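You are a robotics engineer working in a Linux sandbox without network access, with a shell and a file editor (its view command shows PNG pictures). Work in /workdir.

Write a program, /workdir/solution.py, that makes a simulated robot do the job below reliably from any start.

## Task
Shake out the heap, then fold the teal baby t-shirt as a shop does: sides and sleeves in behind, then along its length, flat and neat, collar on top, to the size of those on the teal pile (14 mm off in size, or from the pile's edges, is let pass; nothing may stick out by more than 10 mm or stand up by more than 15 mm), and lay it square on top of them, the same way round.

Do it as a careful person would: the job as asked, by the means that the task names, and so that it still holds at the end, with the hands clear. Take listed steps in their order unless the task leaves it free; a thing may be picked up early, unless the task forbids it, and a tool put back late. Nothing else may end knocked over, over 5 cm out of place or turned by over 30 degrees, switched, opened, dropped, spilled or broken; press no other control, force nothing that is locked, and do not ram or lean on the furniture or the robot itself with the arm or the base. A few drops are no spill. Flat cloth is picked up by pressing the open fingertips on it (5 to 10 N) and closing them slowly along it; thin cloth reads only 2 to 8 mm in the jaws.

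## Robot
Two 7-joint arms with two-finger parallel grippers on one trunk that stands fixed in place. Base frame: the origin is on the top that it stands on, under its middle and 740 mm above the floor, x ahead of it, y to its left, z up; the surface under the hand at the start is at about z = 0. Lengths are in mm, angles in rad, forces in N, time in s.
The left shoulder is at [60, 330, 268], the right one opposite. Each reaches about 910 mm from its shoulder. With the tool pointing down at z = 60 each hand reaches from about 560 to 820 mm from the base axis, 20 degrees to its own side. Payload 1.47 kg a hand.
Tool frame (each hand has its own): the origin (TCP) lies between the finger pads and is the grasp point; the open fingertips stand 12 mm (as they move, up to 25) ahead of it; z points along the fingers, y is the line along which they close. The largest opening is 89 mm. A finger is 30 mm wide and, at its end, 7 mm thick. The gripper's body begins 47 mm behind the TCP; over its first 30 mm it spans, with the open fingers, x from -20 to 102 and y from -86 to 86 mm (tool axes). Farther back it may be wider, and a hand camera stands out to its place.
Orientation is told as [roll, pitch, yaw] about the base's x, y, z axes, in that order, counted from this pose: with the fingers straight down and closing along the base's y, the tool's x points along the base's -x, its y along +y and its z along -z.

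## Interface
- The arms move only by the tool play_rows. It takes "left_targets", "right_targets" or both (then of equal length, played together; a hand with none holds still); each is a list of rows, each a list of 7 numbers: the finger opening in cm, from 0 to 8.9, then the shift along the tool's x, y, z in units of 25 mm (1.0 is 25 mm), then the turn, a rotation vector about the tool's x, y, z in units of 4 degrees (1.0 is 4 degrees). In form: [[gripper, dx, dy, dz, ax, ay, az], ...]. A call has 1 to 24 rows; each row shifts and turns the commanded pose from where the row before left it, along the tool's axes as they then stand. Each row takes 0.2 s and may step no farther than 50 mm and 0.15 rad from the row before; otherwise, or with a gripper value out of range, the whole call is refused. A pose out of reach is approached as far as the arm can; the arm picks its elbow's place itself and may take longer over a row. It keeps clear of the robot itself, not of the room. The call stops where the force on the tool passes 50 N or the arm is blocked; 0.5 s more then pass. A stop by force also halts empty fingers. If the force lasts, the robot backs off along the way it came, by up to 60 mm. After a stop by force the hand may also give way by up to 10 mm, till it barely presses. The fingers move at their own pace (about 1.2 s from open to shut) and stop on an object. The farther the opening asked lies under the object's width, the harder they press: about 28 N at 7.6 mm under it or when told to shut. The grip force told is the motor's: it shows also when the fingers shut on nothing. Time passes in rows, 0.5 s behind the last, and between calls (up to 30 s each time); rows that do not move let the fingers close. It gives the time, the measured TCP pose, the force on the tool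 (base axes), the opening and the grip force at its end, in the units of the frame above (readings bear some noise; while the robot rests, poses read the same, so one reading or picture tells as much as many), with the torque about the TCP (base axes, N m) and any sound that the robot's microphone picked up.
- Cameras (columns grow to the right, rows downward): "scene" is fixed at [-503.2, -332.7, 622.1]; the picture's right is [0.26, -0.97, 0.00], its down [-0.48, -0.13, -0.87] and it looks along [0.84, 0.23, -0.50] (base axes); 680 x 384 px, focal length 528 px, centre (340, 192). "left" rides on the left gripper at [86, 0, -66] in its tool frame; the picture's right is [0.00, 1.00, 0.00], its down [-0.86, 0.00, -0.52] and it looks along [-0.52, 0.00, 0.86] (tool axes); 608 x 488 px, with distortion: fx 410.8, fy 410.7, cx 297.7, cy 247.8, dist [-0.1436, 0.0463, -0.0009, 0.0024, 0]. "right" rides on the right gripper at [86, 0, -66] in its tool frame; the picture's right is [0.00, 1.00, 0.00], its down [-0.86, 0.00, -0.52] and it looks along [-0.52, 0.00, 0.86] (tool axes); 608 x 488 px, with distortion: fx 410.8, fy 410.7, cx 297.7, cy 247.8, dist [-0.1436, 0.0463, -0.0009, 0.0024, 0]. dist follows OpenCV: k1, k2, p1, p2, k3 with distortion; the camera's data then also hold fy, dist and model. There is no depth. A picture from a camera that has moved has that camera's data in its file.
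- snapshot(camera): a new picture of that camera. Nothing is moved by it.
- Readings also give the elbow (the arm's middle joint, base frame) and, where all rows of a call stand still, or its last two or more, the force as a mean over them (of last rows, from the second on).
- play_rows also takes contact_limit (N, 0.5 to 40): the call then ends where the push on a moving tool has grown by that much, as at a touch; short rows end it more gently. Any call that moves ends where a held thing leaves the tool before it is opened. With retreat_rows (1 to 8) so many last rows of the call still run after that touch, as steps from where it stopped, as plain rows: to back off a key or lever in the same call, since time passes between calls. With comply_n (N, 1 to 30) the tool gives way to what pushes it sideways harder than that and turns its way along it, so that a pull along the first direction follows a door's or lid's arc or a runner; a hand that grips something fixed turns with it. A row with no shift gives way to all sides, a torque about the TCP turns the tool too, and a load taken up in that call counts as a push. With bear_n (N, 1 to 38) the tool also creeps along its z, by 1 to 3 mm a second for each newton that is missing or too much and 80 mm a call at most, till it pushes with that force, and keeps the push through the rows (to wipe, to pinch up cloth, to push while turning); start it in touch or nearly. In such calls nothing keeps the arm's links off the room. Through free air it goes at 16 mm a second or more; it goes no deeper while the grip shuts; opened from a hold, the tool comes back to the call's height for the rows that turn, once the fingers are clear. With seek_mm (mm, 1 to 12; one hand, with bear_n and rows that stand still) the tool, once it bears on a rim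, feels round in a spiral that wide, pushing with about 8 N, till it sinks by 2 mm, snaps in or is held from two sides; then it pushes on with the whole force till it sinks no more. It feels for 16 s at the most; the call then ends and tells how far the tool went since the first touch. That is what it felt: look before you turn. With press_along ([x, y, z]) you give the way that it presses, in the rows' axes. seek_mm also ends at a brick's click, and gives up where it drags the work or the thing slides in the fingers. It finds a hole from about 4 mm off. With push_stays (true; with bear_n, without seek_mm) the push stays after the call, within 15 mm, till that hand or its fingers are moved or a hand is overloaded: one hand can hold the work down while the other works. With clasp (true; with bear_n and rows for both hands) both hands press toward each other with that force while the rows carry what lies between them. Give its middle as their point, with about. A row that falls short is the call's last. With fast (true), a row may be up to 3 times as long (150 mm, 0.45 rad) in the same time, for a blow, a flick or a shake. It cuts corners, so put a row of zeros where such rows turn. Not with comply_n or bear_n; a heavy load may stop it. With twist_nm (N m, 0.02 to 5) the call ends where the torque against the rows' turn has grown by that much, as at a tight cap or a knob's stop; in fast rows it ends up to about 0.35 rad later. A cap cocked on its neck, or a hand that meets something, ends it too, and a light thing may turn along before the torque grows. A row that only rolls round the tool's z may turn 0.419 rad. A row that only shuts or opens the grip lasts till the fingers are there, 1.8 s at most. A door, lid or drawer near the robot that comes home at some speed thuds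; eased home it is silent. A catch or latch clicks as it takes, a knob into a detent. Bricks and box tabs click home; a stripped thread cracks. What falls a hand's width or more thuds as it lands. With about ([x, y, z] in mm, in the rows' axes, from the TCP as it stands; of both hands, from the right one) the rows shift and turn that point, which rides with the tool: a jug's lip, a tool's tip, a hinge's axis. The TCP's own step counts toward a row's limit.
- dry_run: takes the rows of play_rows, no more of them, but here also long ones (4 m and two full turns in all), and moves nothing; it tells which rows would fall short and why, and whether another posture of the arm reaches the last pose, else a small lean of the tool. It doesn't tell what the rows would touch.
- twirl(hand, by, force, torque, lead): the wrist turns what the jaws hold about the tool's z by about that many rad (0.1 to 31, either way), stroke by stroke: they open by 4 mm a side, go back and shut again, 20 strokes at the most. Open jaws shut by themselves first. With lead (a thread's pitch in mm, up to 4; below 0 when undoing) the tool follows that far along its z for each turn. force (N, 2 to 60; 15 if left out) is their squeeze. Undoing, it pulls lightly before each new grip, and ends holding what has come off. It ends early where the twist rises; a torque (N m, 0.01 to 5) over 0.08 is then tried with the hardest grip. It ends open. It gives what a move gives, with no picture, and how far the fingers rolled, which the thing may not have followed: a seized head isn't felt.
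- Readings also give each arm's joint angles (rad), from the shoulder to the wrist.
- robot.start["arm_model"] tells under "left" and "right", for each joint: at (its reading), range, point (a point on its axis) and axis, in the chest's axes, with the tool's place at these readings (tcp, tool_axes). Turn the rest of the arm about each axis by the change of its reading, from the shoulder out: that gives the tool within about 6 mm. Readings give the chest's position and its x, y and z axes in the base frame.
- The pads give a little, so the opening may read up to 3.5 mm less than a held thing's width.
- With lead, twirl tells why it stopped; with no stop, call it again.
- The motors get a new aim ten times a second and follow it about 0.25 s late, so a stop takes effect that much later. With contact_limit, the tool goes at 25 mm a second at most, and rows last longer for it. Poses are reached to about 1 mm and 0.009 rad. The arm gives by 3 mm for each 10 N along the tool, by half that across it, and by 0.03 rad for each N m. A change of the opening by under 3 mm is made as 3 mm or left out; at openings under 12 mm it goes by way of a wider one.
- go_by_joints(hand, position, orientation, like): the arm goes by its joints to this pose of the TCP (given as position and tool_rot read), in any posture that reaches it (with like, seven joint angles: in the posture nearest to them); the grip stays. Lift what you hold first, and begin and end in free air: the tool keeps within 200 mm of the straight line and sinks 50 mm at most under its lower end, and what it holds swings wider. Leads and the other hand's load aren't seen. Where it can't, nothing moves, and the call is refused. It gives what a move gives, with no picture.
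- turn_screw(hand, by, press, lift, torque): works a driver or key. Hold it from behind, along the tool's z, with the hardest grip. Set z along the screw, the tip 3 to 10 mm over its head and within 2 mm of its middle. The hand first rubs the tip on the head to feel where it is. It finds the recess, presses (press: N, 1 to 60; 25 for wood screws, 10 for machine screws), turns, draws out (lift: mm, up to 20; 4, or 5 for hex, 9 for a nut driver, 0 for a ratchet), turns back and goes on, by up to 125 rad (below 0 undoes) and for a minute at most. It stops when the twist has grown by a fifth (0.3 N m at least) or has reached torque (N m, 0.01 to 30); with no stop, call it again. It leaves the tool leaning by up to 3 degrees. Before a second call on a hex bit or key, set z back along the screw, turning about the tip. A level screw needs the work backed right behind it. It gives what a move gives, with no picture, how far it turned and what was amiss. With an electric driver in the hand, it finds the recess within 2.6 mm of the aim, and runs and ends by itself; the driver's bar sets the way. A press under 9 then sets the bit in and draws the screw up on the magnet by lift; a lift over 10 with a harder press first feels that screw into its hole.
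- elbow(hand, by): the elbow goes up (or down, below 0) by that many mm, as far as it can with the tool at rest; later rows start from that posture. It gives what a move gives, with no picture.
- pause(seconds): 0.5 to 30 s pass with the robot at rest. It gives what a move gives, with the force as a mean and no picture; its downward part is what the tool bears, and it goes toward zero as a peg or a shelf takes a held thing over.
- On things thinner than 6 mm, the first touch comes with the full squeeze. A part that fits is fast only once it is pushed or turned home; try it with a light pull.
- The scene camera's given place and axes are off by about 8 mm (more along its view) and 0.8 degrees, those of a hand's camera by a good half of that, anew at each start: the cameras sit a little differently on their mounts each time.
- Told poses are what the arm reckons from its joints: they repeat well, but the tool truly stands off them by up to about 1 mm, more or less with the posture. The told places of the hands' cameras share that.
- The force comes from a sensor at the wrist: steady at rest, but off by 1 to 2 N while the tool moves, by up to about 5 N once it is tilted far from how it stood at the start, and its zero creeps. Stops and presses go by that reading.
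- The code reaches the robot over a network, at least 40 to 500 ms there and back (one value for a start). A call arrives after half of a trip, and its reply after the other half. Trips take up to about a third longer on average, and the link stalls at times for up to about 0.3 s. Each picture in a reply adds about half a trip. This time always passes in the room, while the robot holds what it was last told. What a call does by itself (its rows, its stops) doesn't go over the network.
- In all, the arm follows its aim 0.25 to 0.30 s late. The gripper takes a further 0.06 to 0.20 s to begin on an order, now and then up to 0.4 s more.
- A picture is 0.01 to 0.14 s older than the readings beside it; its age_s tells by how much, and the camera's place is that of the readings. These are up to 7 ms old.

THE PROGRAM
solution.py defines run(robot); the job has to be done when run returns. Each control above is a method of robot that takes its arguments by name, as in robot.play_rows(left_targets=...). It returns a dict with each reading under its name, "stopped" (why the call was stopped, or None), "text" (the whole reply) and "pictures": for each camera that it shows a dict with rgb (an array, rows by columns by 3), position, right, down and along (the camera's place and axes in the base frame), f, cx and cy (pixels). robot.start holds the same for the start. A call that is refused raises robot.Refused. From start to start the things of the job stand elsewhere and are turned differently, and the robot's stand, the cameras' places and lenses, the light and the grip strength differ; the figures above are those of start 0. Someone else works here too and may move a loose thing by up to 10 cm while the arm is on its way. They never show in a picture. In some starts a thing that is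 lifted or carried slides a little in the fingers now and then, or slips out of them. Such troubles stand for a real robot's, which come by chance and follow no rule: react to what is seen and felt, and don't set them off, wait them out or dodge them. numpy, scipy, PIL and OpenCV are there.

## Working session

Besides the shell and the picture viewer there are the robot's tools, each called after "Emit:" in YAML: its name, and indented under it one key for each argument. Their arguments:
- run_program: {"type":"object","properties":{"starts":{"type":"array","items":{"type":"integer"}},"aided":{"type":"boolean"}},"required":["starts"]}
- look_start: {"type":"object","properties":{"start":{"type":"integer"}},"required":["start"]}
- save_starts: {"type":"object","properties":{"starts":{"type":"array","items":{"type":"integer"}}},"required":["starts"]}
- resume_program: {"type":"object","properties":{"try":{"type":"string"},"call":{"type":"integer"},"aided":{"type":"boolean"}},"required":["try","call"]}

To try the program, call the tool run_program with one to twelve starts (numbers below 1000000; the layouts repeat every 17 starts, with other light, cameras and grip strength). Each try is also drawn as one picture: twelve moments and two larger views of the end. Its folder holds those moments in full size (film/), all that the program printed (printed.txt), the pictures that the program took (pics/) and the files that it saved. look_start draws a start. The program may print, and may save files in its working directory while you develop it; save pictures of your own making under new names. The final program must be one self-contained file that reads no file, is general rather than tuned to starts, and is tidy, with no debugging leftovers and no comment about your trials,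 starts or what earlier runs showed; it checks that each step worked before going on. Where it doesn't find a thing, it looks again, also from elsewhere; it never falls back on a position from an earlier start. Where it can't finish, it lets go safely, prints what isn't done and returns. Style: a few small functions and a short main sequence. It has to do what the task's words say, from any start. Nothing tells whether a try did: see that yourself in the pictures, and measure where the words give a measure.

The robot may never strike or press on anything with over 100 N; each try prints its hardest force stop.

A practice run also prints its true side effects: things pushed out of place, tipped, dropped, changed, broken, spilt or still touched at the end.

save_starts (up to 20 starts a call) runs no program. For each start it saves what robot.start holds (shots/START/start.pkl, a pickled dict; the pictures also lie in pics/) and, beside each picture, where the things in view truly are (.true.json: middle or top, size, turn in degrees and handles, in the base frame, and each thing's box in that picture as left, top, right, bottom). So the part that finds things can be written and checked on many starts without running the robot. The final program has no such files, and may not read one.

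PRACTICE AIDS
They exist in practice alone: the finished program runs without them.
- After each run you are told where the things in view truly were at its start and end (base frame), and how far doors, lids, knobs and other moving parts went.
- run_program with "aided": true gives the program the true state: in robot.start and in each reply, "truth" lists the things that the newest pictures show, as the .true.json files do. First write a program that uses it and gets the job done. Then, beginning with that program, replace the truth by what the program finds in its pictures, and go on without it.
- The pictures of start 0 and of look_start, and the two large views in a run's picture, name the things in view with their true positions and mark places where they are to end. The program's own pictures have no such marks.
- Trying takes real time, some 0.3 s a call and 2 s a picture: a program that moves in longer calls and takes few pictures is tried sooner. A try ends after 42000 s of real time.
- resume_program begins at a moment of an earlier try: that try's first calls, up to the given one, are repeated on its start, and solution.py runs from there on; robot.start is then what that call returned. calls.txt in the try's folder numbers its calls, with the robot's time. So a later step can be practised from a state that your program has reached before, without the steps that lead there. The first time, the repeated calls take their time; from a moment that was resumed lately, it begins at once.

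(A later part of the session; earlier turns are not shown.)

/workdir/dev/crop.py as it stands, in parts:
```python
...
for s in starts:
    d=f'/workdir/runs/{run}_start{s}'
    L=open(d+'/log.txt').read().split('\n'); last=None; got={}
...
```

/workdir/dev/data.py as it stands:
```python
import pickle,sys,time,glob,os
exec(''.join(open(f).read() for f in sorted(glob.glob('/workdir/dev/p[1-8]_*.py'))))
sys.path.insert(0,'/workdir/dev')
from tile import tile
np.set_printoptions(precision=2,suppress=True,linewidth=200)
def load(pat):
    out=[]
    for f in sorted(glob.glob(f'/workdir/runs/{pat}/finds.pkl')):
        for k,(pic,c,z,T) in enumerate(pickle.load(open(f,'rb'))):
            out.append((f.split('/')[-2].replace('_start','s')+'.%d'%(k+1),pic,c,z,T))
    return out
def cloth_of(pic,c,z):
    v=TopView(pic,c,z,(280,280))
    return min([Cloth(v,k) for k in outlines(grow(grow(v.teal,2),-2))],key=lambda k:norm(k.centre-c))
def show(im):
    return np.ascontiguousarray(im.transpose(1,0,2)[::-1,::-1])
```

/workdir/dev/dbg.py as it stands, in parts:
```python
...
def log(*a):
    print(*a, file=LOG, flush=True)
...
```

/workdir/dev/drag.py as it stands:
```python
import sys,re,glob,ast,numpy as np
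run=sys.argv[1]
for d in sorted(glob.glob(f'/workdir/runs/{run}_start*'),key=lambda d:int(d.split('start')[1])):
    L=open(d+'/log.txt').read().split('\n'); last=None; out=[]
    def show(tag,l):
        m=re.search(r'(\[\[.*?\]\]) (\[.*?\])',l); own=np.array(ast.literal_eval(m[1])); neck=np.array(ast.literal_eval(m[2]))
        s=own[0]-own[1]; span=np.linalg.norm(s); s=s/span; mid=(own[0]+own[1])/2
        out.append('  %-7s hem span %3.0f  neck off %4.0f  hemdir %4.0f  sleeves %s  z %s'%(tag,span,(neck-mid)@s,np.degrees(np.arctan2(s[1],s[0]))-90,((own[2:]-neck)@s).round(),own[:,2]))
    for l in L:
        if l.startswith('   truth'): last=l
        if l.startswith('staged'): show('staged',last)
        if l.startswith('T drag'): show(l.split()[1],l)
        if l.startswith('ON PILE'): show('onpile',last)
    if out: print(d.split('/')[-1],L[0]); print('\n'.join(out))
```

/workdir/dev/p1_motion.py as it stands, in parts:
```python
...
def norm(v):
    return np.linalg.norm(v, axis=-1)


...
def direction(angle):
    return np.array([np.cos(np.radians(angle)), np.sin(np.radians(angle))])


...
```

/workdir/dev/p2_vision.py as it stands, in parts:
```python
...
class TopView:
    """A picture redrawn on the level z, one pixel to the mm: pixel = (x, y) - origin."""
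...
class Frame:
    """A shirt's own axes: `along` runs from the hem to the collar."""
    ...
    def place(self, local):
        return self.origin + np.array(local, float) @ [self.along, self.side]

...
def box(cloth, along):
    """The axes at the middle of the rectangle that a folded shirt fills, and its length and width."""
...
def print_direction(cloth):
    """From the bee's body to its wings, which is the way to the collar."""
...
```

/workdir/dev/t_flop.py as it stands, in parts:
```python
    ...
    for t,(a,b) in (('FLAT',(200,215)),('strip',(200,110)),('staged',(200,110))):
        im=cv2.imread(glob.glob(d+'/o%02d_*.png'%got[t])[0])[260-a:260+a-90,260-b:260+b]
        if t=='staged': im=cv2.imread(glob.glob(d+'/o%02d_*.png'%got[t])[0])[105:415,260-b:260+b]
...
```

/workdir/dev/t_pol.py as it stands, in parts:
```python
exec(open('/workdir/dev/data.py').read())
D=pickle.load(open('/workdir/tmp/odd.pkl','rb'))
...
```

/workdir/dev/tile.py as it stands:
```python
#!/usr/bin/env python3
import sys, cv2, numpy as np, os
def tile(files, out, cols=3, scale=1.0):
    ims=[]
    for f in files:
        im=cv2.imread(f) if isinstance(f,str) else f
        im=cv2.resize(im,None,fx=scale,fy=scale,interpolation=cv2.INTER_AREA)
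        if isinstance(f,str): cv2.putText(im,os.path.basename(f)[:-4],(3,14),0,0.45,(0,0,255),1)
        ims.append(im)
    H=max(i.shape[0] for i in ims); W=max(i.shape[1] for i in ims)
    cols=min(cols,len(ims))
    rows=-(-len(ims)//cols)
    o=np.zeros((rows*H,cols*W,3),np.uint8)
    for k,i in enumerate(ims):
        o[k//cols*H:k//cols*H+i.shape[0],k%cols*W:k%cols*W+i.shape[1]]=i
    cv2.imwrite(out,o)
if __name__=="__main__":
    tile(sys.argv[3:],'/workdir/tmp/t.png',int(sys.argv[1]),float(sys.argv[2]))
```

View /workdir/tmp/t.png

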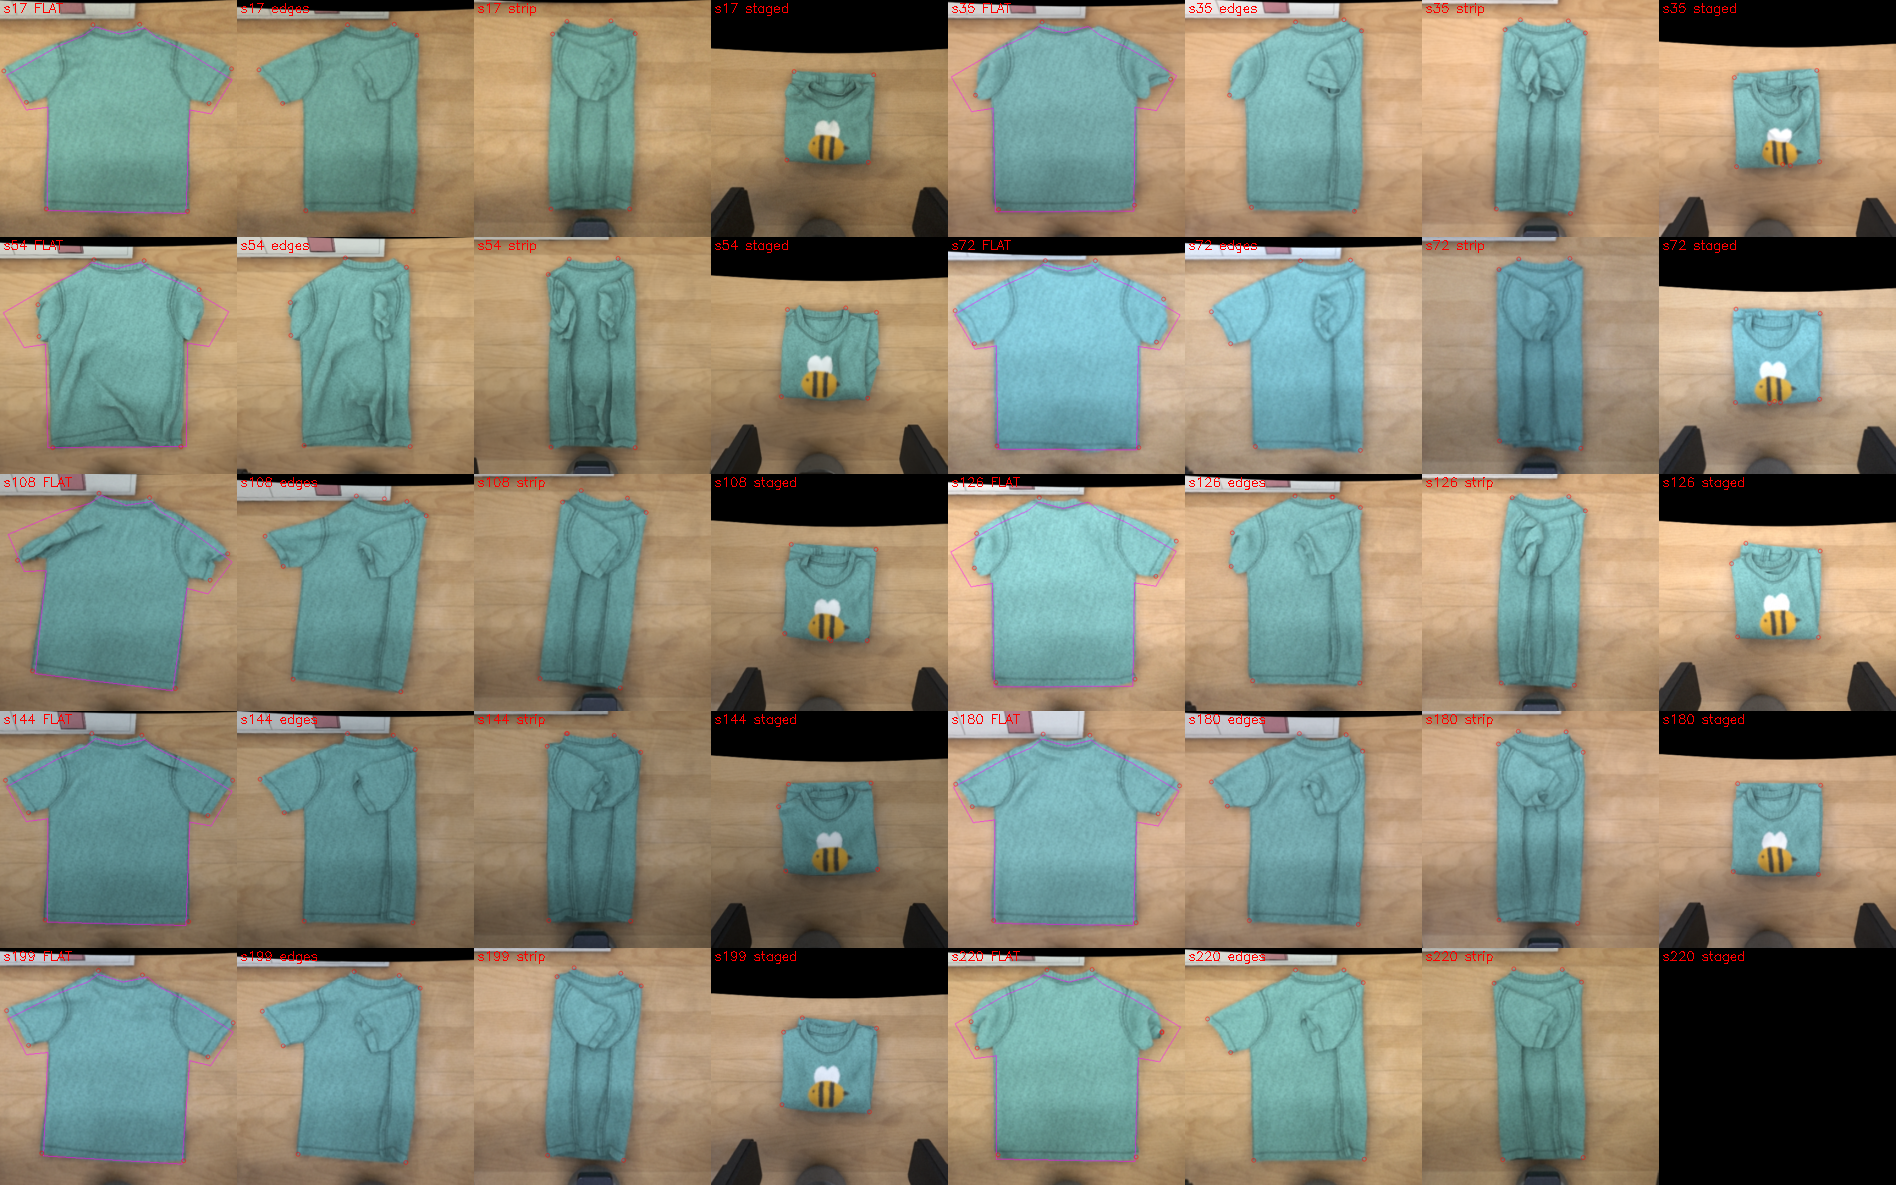

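```bash
cd /workdir && cat > dev/pair.py <<'E'
# pair.py RUN [starts]: staged packet (in own frame) next to first on-pile picture, both 2 px/mm, with the pile rectangle
exec(open('/workdir/dev/data.py').read())
run=sys.argv[1]
starts=sys.argv[2:] or sorted((d.split('start')[1] for d in glob.glob(f'/workdir/runs/{run}_start*')),key=int)
ims=[]
def shot(pic,f,z,label):
    im=TopView(pic,f.origin,z,(200,200)); rgb=im.rgb[...,::-1].copy()
    m=np.c_[-f.side/1.5,-f.along/1.5,f.place([120,120])-im.origin]
    rgb=cv2.warpAffine(rgb,m,(360,360),flags=cv2.WARP_INVERSE_MAP|cv2.INTER_LINEAR)
    cv2.rectangle(rgb,(180-122,180-133),(180+122,180+133),(255,0,255),1)
    cv2.putText(rgb,label,(3,14),0,0.5,(0,0,255),1); ims.append(rgb)
for s in starts:
    d=f'/workdir/runs/{run}_start{s}'
    if not os.path.exists(d+'/finds.pkl'): continue
    F=pickle.load(open(d+'/finds.pkl','rb'))
    k=-1; st=None; got=False
    for l in open(d+'/log.txt'):
        if l.startswith('find'):
            c=np.array(l.split('[')[1].split(']')[0].split(),float)
            k=next(i for i in range(k+1,len(F)) if norm(F[i][1]-c)<1)
        if l.startswith('staged'): st=k
        if l.startswith('JUDGE') and st is not None:
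            pic,c,z,T=F[st]; cl=cloth_of(pic,c,z); f,size=box(cl,print_direction(cl)); shot(pic,f,16,f's{s} staged {size.round()}')
            w=l.split('pile ')[1]; pc=eval(w.split(']')[0]+']'); a=float(w.split(']')[1])
            shot(F[k][0],Frame(pc[:2],direction(a)),58,f's{s} pile'); st=None
tile(ims,'/workdir/tmp/t.png',int(os.environ.get('COLS',4)),1)
E
python3 dev/pair.py 035; python3 dev/drag.py 035
```

```text
035_start17 5 {'over': 13, 'end_lean': 35, 'land': 94, 'cruise': 115, 'taper': 9, 'skim': (6, 0), 'until': 760}
  staged  hem span  56  neck off   -4  hemdir   -4  sleeves [ 49. -20.]  z [16 18  9 11]
035_start35 8 {'over': 13, 'end_lean': 35, 'land': 94, 'cruise': 115, 'taper': 9, 'skim': (4.5, 3), 'until': 760}
  staged  hem span  59  neck off   -2  hemdir    7  sleeves [-26.   4.]  z [10 12  9 20]
  drag0   hem span  61  neck off   -1  hemdir    5  sleeves [-26.   1.]  z [11 12  4 20]
  drag1   hem span  66  neck off   -8  hemdir    3  sleeves [-50. -18.]  z [ 34  87 104  79]
  drag2   hem span  67  neck off  -10  hemdir   23  sleeves [-38.  -9.]  z [50 52 47 59]
  onpile  hem span  69  neck off   -8  hemdir   23  sleeves [-38.  -7.]  z [50 52 49 60]
  onpile  hem span  69  neck off   -7  hemdir   23  sleeves [-39.  -9.]  z [50 52 49 60]
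035_start54 5 {'over': 13, 'end_lean': 35, 'land': 94, 'cruise': 115, 'taper': 9, 'skim': (6, 0), 'until': 760}
  staged  hem span  85  neck off   23  hemdir    2  sleeves [-91.  28.]  z [15 18  9  8]
  drag0   hem span  82  neck off   23  hemdir    1  sleeves [-65.  25.]  z [15 20 18  8]
  drag1   hem span  85  neck off   20  hemdir    2  sleeves [-83.  38.]  z [ 28 106 135  22]
  drag2   hem span  98  neck off   22  hemdir  -12  sleeves [-88.  30.]  z [54 53 60 48]
  onpile  hem span  98  neck off   22  hemdir  -11  sleeves [-103.   31.]  z [55 51 49 48]
  onpile  hem span  97  neck off   22  hemdir  -11  sleeves [-103.   30.]  z [55 52 47 48]
035_start72 4 {'over': 13, 'end_lean': 35, 'land': 94, 'cruise': 115, 'taper': 9, 'skim': (4.5, 3), 'until': 760}
  staged  hem span  86  neck off    8  hemdir    1  sleeves [-7.  2.]  z [18 18  5 14]
  drag0   hem span  84  neck off    9  hemdir   -1  sleeves [-12.  -3.]  z [17 21  5 13]
  drag1   hem span  81  neck off   -5  hemdir  -23  sleeves [-3.  9.]  z [18 90 56 48]
  drag2   hem span  84  neck off   -6  hemdir  -22  sleeves [-2. 10.]  z [53 53 45 52]
  onpile  hem span  86  neck off   -5  hemdir  -23  sleeves [-4.  9.]  z [52 53 45 52]
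  onpile  hem span  87  neck off   -4  hemdir  -22  sleeves [-4.  9.]  z [52 52 45 52]
035_start108 4 {'over': 13, 'end_lean': 35, 'land': 94, 'cruise': 115, 'taper': 9, 'skim': (4.5, 3), 'until': 760}
  staged  hem span  61  neck off    2  hemdir   -3  sleeves [ 41. -32.]  z [18 11 10 13]
  drag0   hem span  62  neck off    4  hemdir   -2  sleeves [ 41. -31.]  z [19 11 11  7]
  drag1   hem span  75  neck off   -3  hemdir  -14  sleeves [ 31. -33.]  z [ 33  96  31 101]
  drag2   hem span  76  neck off    0  hemdir   -6  sleeves [ 37. -33.]  z [60 58 50 51]
  onpile  hem span  78  neck off    1  hemdir   -6  sleeves [ 36. -32.]  z [60 58 50 52]
  onpile  hem span  78  neck off    2  hemdir   -6  sleeves [ 37. -33.]  z [60 58 50 52]
035_start126 10 {'over': 13, 'end_lean': 35, 'land': 94, 'cruise': 115, 'taper': 9, 'skim': (4.5, 3), 'until': 760}
  staged  hem span  47  neck off   13  hemdir   -4  sleeves [-45. -40.]  z [14 15 10 16]
  drag0   hem span  42  neck off   15  hemdir   -3  sleeves [-45. -41.]  z [14 14  7 11]
  drag1   hem span  71  neck off    2  hemdir  -40  sleeves [-45. -35.]  z [29 96 94 91]
  drag2   hem span  74  neck off   -2  hemdir  -24  sleeves [-43. -33.]  z [50 51 48 57]
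  onpile  hem span  75  neck off   -1  hemdir  -23  sleeves [-44. -32.]  z [50 51 49 58]
  onpile  hem span  75  neck off   -0  hemdir  -23  sleeves [-45. -31.]  z [50 50 49 53]
035_start144 14 {'over': 13, 'end_lean': 35, 'land': 94, 'cruise': 115, 'taper': 9, 'skim': (4.5, 3), 'until': 760}
  staged  hem span  62  neck off    8  hemdir    0  sleeves [ 20. -18.]  z [13 17  9 10]
  drag0   hem span  60  neck off    7  hemdir    2  sleeves [ 23. -15.]  z [14 17 10 10]
  drag1   hem span  64  neck off   -3  hemdir   -4  sleeves [ 13. -17.]  z [40 98 46 77]
  drag2   hem span  74  neck off    0  hemdir   19  sleeves [ 14. -13.]  z [52 52 47 50]
  onpile  hem span  78  neck off   -1  hemdir   20  sleeves [ 18. -10.]  z [51 53 46 52]
  onpile  hem span  77  neck off   -1  hemdir   21  sleeves [20. -7.]  z [50 49 46 51]
035_start180 4 {'over': 13, 'end_lean': 35, 'land': 94, 'cruise': 115, 'taper': 9, 'skim': (4.5, 3), 'until': 760}
  staged  hem span  56  neck off    8  hemdir   -4  sleeves [ 20. -38.]  z [14  9 10 11]
  drag0   hem span  56  neck off    9  hemdir   -4  sleeves [ 20. -36.]  z [14  9 10  8]
  drag1   hem span  68  neck off    3  hemdir  -23  sleeves [  9. -36.]  z [38 94 42 89]
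  drag2   hem span  70  neck off    5  hemdir   -8  sleeves [ 14. -30.]  z [51 49 47 50]
  onpile  hem span  72  neck off    6  hemdir   -8  sleeves [ 14. -30.]  z [51 49 47 50]
  onpile  hem span  72  neck off    6  hemdir   -8  sleeves [ 14. -30.]  z [51 49 48 50]
035_start199 8 {'over': 13, 'end_lean': 35, 'land': 94, 'cruise': 115, 'taper': 9, 'skim': (4.5, 3), 'until': 760}
  staged  hem span  52  neck off   10  hemdir   -8  sleeves [ 30. -30.]  z [13  9  9 11]
  drag0   hem span  51  neck off   11  hemdir   -4  sleeves [ 30. -29.]  z [14  9  9 11]
  drag1   hem span  69  neck off   11  hemdir  -28  sleeves [ 20. -15.]  z [ 35 101  33  68]
  drag2   hem span  69  neck off   12  hemdir  -13  sleeves [22. -9.]  z [55 49 50 50]
  onpile  hem span  69  neck off   12  hemdir  -13  sleeves [21. -9.]  z [56 49 50 50]
  onpile  hem span  68  neck off   12  hemdir  -14  sleeves [20. -9.]  z [55 49 50 51]
  onpile  hem span  69  neck off   13  hemdir  -15  sleeves [ 19. -10.]  z [55 49 50 51]
```

View /workdir/tmp/t.png

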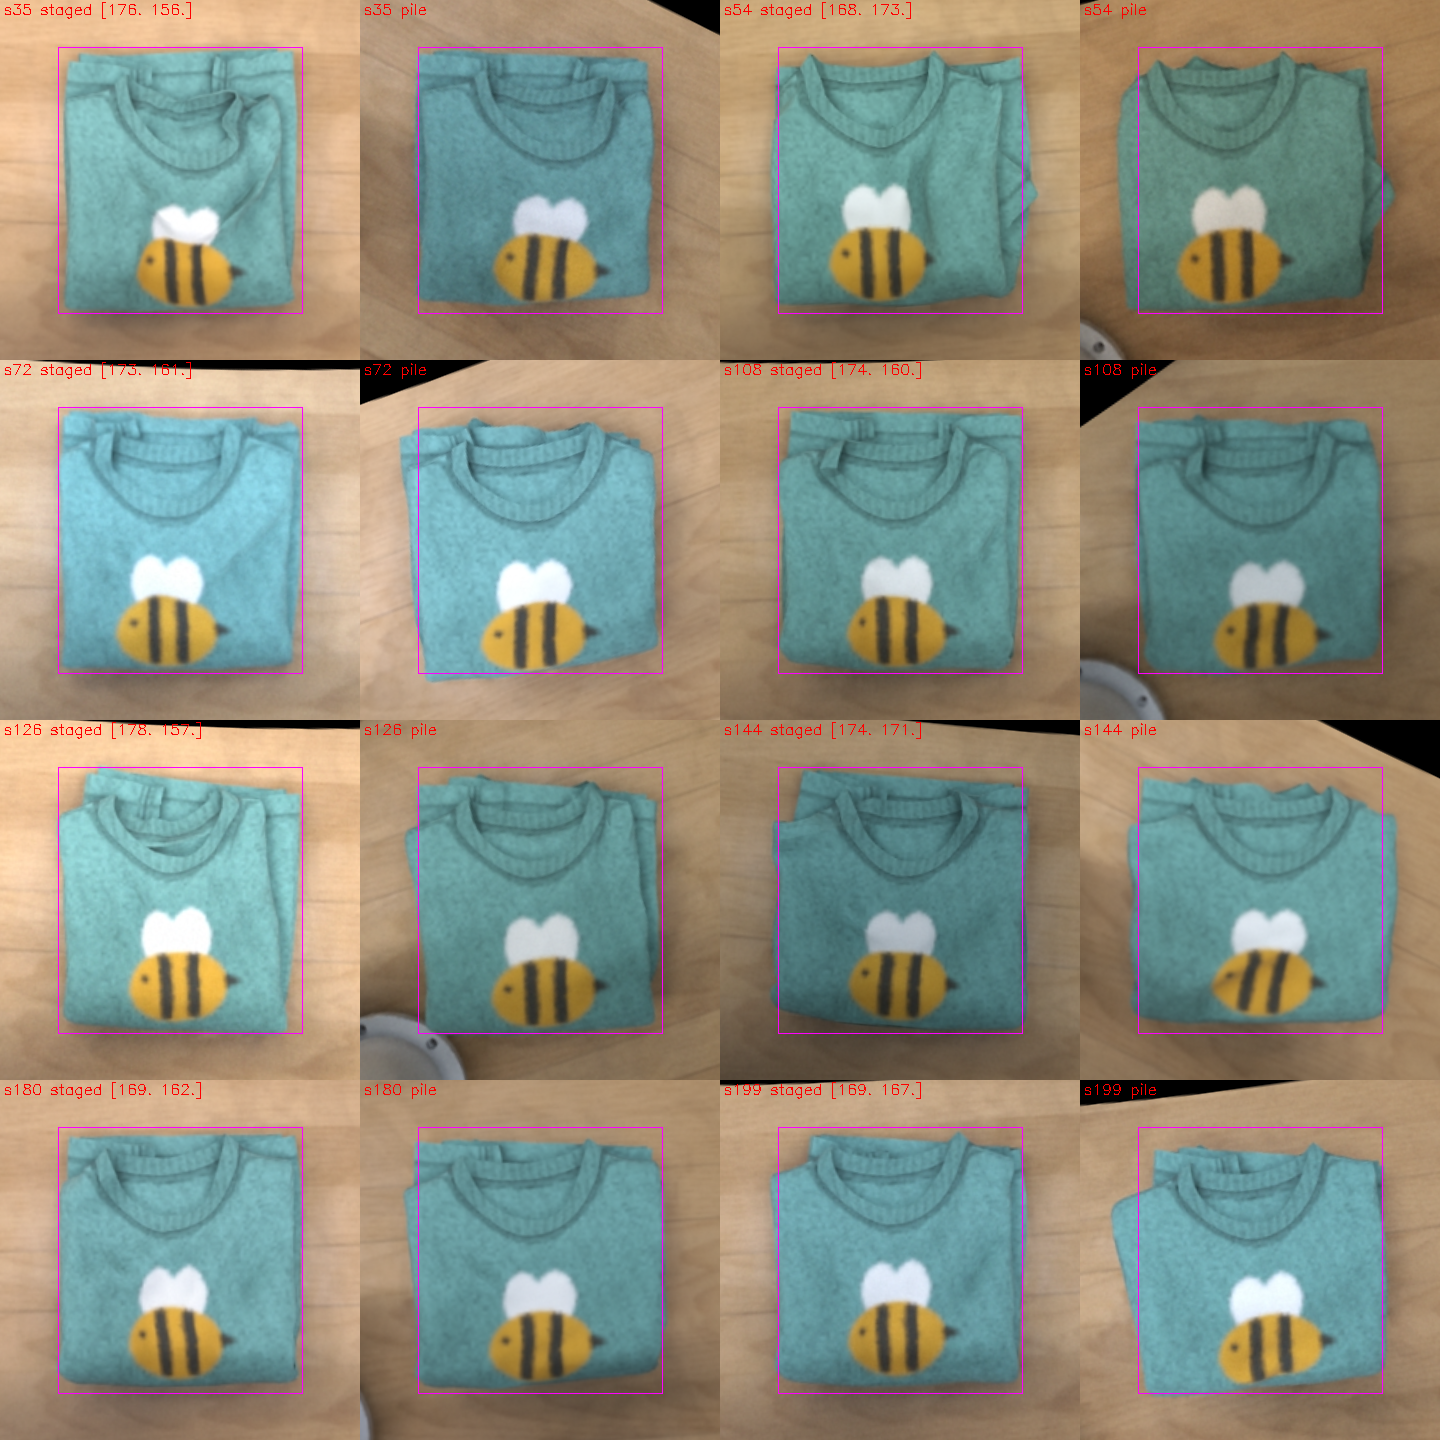

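```bash
cd /workdir && ls runs/015_start*/ | head -30; cat runs/015_start*/printed.txt | head -30; tail -45 runs/015_start*/solution.py; for s in 35 72 108 126 144 180 199 220; do grep -E "^edges|^strip|^hem at|^packet" runs/035_start$s/log.txt | cut -c1-170; echo; done
```

```text
calls.txt
film
film.png
o01_pinch.png
o02_lift.png
o03_hang.png
o04_down.png
o05_free.png
o06_laid.png
pics
printed.txt
solution.py
nip [('r', 5.6, 11.5, 31.1)] t=140.3
hang t=144 [[256, 43, 56], [255, -70, 56], [262, -24, 145], [285, 13, 155]] [278, -3, 51] 0.14 210.0
  off by 10.5 right [159.    3.9  97.7] [159.9   2.8  87.3]
laid t=155 [[248, 51, 2], [249, -69, 4], [181, -22, 5], [175, 14, 14]] [282, -8, 14] 0.26 69.0
real 183.3409287929535
        path = [np.r_[p, z + above * .35], np.r_[p, z + 2], np.r_[p, z], np.r_[p, z]]
        g = [w] * 4
        for t in np.arange(1, n + 1) / n:
            path.append(np.r_[p + np.array(sh) * t, tip(w * (1 - t)) + dz])
            g.append(w * (1 - t))
        paths[h] = [(q, tool(yaw)) for q in path]
        grips[h] = g
    b.play(paths, grips)
    print("nip", [(h[0], b.last[h + "_gripper_width"], b.last[h + "_ft_force"][2], b.last[h + "_position"][2]) for h in pts], "t=%.1f" % b.last["time_s"])

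def flip(b, ends, n=7, h=0.8, zend=7, tilt=0):
    paths = {}
    for hand, q in ends.items():
        p, R = b.pose(hand)
        q = np.array(q, float)
        r = np.linalg.norm(q - p[:2]) / 2
        d = unit(q - p[:2])
        path = []
        for a in np.linspace(0, np.pi, n + 1)[1:]:
            t = (1 - np.cos(a)) / 2
            S = lean(R, d, tilt * a / np.pi)
            T = np.r_[p[:2] + (q - p[:2]) * t, h * r * np.sin(a) + zend * min(1, 2 * a / np.pi)]
            path.append((T - 25 * S[:, 2], S))
        paths[hand] = path
    b.play(paths)

def run(robot):
    b = Bot(robot)
    t0 = time.time()
    b.go(left=look_at([240, 0, 90], 330, 235, 65), right=([280, -50, 120], tool(270)))
    nip(b, 44, right=([258, 2], 270, [-20, 0]), dz=1.5)
    keep(b, "left", "pinch", False)
    R = tool(270)
    b.play({"right": [(np.array([x, 2, z], float), R) for x, z in [(236, 45), (228, 70), (215, 100)]]})
    keep(b, "left", "lift", False)
    b.play({"right": [(np.array([x, 2, z], float), R) for x, z in [(205, 130), (200, 165), (210, 200), (230, 215), (260, 215), (290, 215)]]})
    keep(b, "left", "hang", False, say=1)
    P = [(320, 200), (320, 180)] + [(325 - 150 * np.sin(a), 28 + 150 * np.cos(a)) for a in np.linspace(0.2, np.pi / 2, 7)]
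    b.play({"right": [(np.array([x, 2, z], float), R) for x, z in P]})
    keep(b, "left", "down", False)
    b.jaws(right=25)
    b.go(right=b.pose("right")[0] + [-15, 0, 60])
    keep(b, "left", "free", False)
    top(b, "laid", at=(260, 0), dist=400, x=(50, 480), y=(-220, 220))
    print("real", time.time() - t0)
edges [[-76, 125], [-82, 127], [-83, 128], [-83, 127], [-82, 128], [-81, 160], [-84, 154], [-85, 131]]
strip [346. 150.] [90.  8.] [[-72, 73], [-76, 75], [-77, 75], [-76, 76], [-75, 75], [-73, 73], [-75, 74], [-75, 75]]
strip [348. 151.] [62. 10.] [[-72, 73], [-76, 74], [-78, 75], [-76, 76], [-75, 75], [-74, 74], [-76, 74], [-76, 74]]
hem at 46 [108.   8.]
packet [190.  10.] 176 [171. 152.]
packet [240. -17.] 2 [176. 156.]

edges [[-73, 125], [-73, 126], [-75, 127], [-75, 128], [-75, 129], [-76, 178], [-77, 200], [-78, 152]]
strip [346. 154.] [92. -1.] [[-76, 72], [-76, 74], [-77, 76], [-77, 77], [-77, 77], [-76, 77], [-77, 77], [-79, 77]]
strip [347. 155.] [61. -3.] [[-74, 72], [-76, 77], [-76, 77], [-78, 77], [-77, 77], [-77, 76], [-78, 76], [-79, 76]]
hem at 47 [109.  -2.]
packet [187.  -2.] 179 [171. 160.]
packet [243. -17.] 1 [173. 161.]

edges [[-76, 127], [-80, 128], [-83, 127], [-83, 127], [-82, 128], [-81, 172], [-82, 203], [-83, 132]]
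strip [349. 154.] [101.  24.] [[-72, 76], [-75, 77], [-77, 77], [-78, 78], [-77, 77], [-76, 76], [-78, 76], [-79, 76]]
strip [349. 155.] [62. 29.] [[-73, 77], [-76, 78], [-78, 78], [-78, 78], [-77, 77], [-76, 76], [-78, 76], [-80, 76]]
hem at 46 [108.  23.]
packet [189.  11.] 173 [173. 160.]
packet [246. -15.] -2 [174. 160.]

edges [[-77, 126], [-79, 127], [-81, 126], [-79, 127], [-78, 127], [-76, 159], [-77, 157], [-78, 147]]
strip [345. 146.] [89.  6.] [[-71, 66], [-73, 69], [-74, 72], [-73, 73], [-73, 73], [-71, 72], [-72, 71], [-75, 66]]
strip [347. 147.] [61.  6.] [[-70, 67], [-73, 71], [-74, 73], [-74, 74], [-73, 73], [-72, 72], [-73, 71], [-76, 66]]
hem at 50 [111.   5.]
packet [192.   2.] -180 [174. 152.]
packet [244. -29.] 2 [178. 157.]

edges [[-74, 128], [-76, 127], [-77, 126], [-77, 126], [-75, 127], [-74, 177], [-74, 207], [-72, 161]]
strip [341. 161.] [96.  2.] [[-75, 76], [-78, 78], [-80, 80], [-80, 80], [-81, 81], [-82, 80], [-85, 80], [-88, 80]]
strip [341. 161.] [62.  4.] [[-76, 74], [-79, 78], [-81, 79], [-81, 81], [-81, 81], [-81, 81], [-84, 82], [-85, 82]]
hem at 46 [109.   3.]
packet [190.  -7.] -180 [170. 170.]
packet [243. -21.] 5 [174. 171.]

edges [[-75, 127], [-76, 129], [-76, 127], [-80, 126], [-81, 127], [-80, 174], [-80, 199], [-77, 146]]
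strip [347. 156.] [101.   8.] [[-73, 73], [-74, 76], [-74, 77], [-77, 78], [-78, 78], [-78, 78], [-79, 79], [-77, 79]]
strip [346. 156.] [62.  9.] [[-73, 74], [-75, 78], [-76, 78], [-78, 78], [-78, 78], [-78, 78], [-79, 79], [-77, 79]]
hem at 45 [107.   8.]
packet [186.   6.] 177 [166. 162.]
packet [240. -17.] -1 [169. 162.]

edges [[-73, 128], [-77, 128], [-80, 126], [-79, 125], [-78, 126], [-76, 177], [-78, 208], [-78, 147]]
strip [342. 156.] [84. 14.] [[-70, 72], [-75, 76], [-78, 78], [-78, 78], [-78, 78], [-77, 77], [-80, 77], [-81, 76]]
strip [343. 155.] [60. 15.] [[-69, 72], [-74, 77], [-78, 79], [-78, 78], [-78, 77], [-78, 78], [-81, 77], [-82, 76]]
hem at 44 [104.  12.]
packet [183.   9.] 179 [166. 167.]
packet [235. -15.] -4 [169. 167.]

edges [[-78, 127], [-81, 126], [-82, 127], [-81, 125], [-80, 126], [-78, 173], [-79, 201], [-81, 153]]
strip [346. 155.] [86. -1.] [[-72, 76], [-76, 79], [-78, 79], [-78, 78], [-78, 78], [-76, 77], [-79, 77], [-80, 78]]
strip [346. 155.] [62. -4.] [[-72, 77], [-76, 80], [-78, 80], [-78, 78], [-77, 77], [-77, 77], [-79, 77], [-81, 77]]
hem at 42 [104.  -2.]
```

```bash
cd /workdir && python3 dev/tile.py 3 0.9 runs/015_start*/o0*.png
```

```text
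(no output)
```

View /workdir/tmp/t.png

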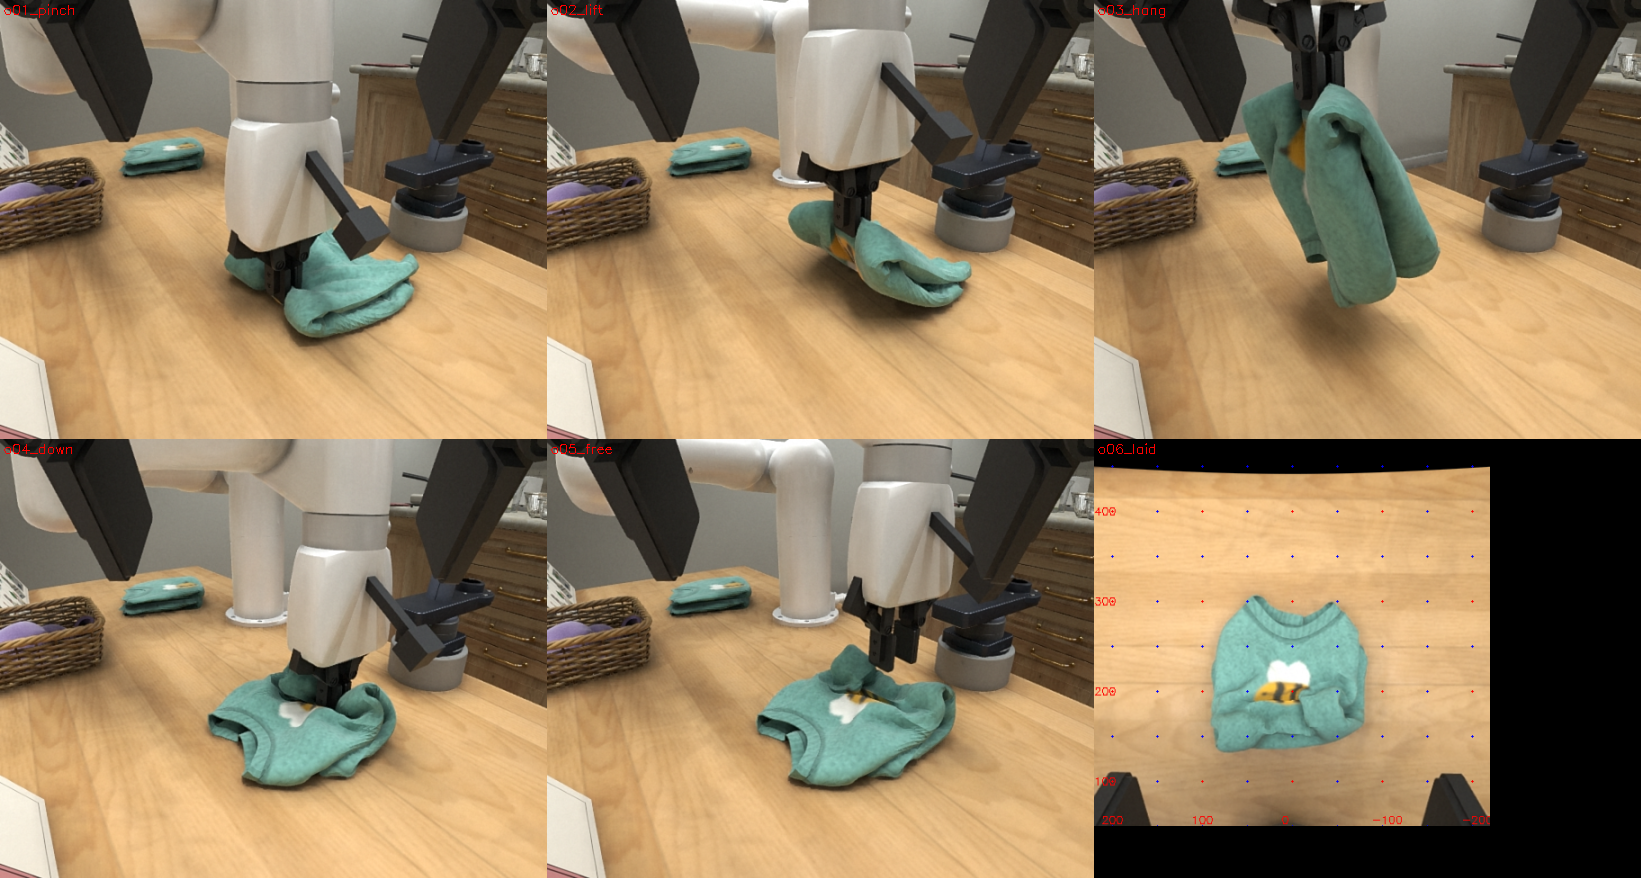

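```bash
cd /workdir && cat dev/sheet.py; cat > dev/redo.py <<'E'
# redo.py RUN [starts]: the finds of the spreading stage, labelled with the step chosen
import sys,glob,os,cv2,numpy as np
sys.path.insert(0,'/workdir/dev'); from tile import tile
run=sys.argv[1]; skip=int(os.environ.get('SKIP',1)); C=int(os.environ.get('COLS',9)); S=float(os.environ.get('S',0.4))
starts=sys.argv[2:] or sorted((d.split('start')[1] for d in glob.glob(f'/workdir/runs/{run}_start*')),key=int)
ims=[]
for s in starts:
    d=f'/workdir/runs/{run}_start{s}'; rnd=0; row=[]; last=None; used=None
    def add(n,t):
        im=cv2.resize(cv2.imread(glob.glob(d+'/o%02d_*.png'%n)[0]),None,fx=S,fy=S,interpolation=cv2.INTER_AREA)
        cv2.putText(im,f's{s}.{n} {t}',(3,12),0,0.42,(0,0,255),1); row.append(im)
    for l in open(d+'/log.txt'):
        if l.startswith('survey'): rnd+=1
        if l.startswith('find'): last=int(l.split()[1])
        if rnd>skip and l.startswith(('WAY','FLAT')) and len(row)<C: add(last,l.split()[-1]); used=last
    if rnd>skip and last and used!=last and len(row)<C: add(last,'end')
    if row: ims+=row+[row[0]*0]*(-len(row)%C)
tile(ims,'/workdir/tmp/t.png',C,1)
E
python3 dev/redo.py 035 17 35 54 72 108 126 180 199 220
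```

```text
import sys,glob,os,cv2,numpy as np
sys.path.insert(0,'/workdir/dev'); from tile import tile
run,first,last,scale=sys.argv[1],int(sys.argv[2]),int(sys.argv[3]),float(sys.argv[4])
starts=sys.argv[5:] or sorted((d.split('start')[1] for d in glob.glob(f'/workdir/runs/{run}_start*')),key=int)
ims=[]
for s in starts:
    fs=sorted(glob.glob(f'/workdir/runs/{run}_start{s}/o*.png'))
    fs=fs[first:] if first<0 else fs[first-1:last]
    n=-first if first<0 else last-first+1
    for k in range(n):
        im=cv2.imread(fs[k]) if k<len(fs) else np.zeros((520,520,3),np.uint8)
        if im.shape[:2]!=(520,520): im=cv2.resize(im,(520,417))
        else: im=im[50:467]
        im=cv2.resize(im,None,fx=scale,fy=scale,interpolation=cv2.INTER_AREA)
        if k<len(fs): cv2.putText(im,f's{s} '+os.path.basename(fs[k])[:-4],(3,12),0,0.42,(0,0,255),1)
        ims.append(im)
tile(ims,'/workdir/tmp/t.png',int(os.environ.get('COLS',n)),1)
```

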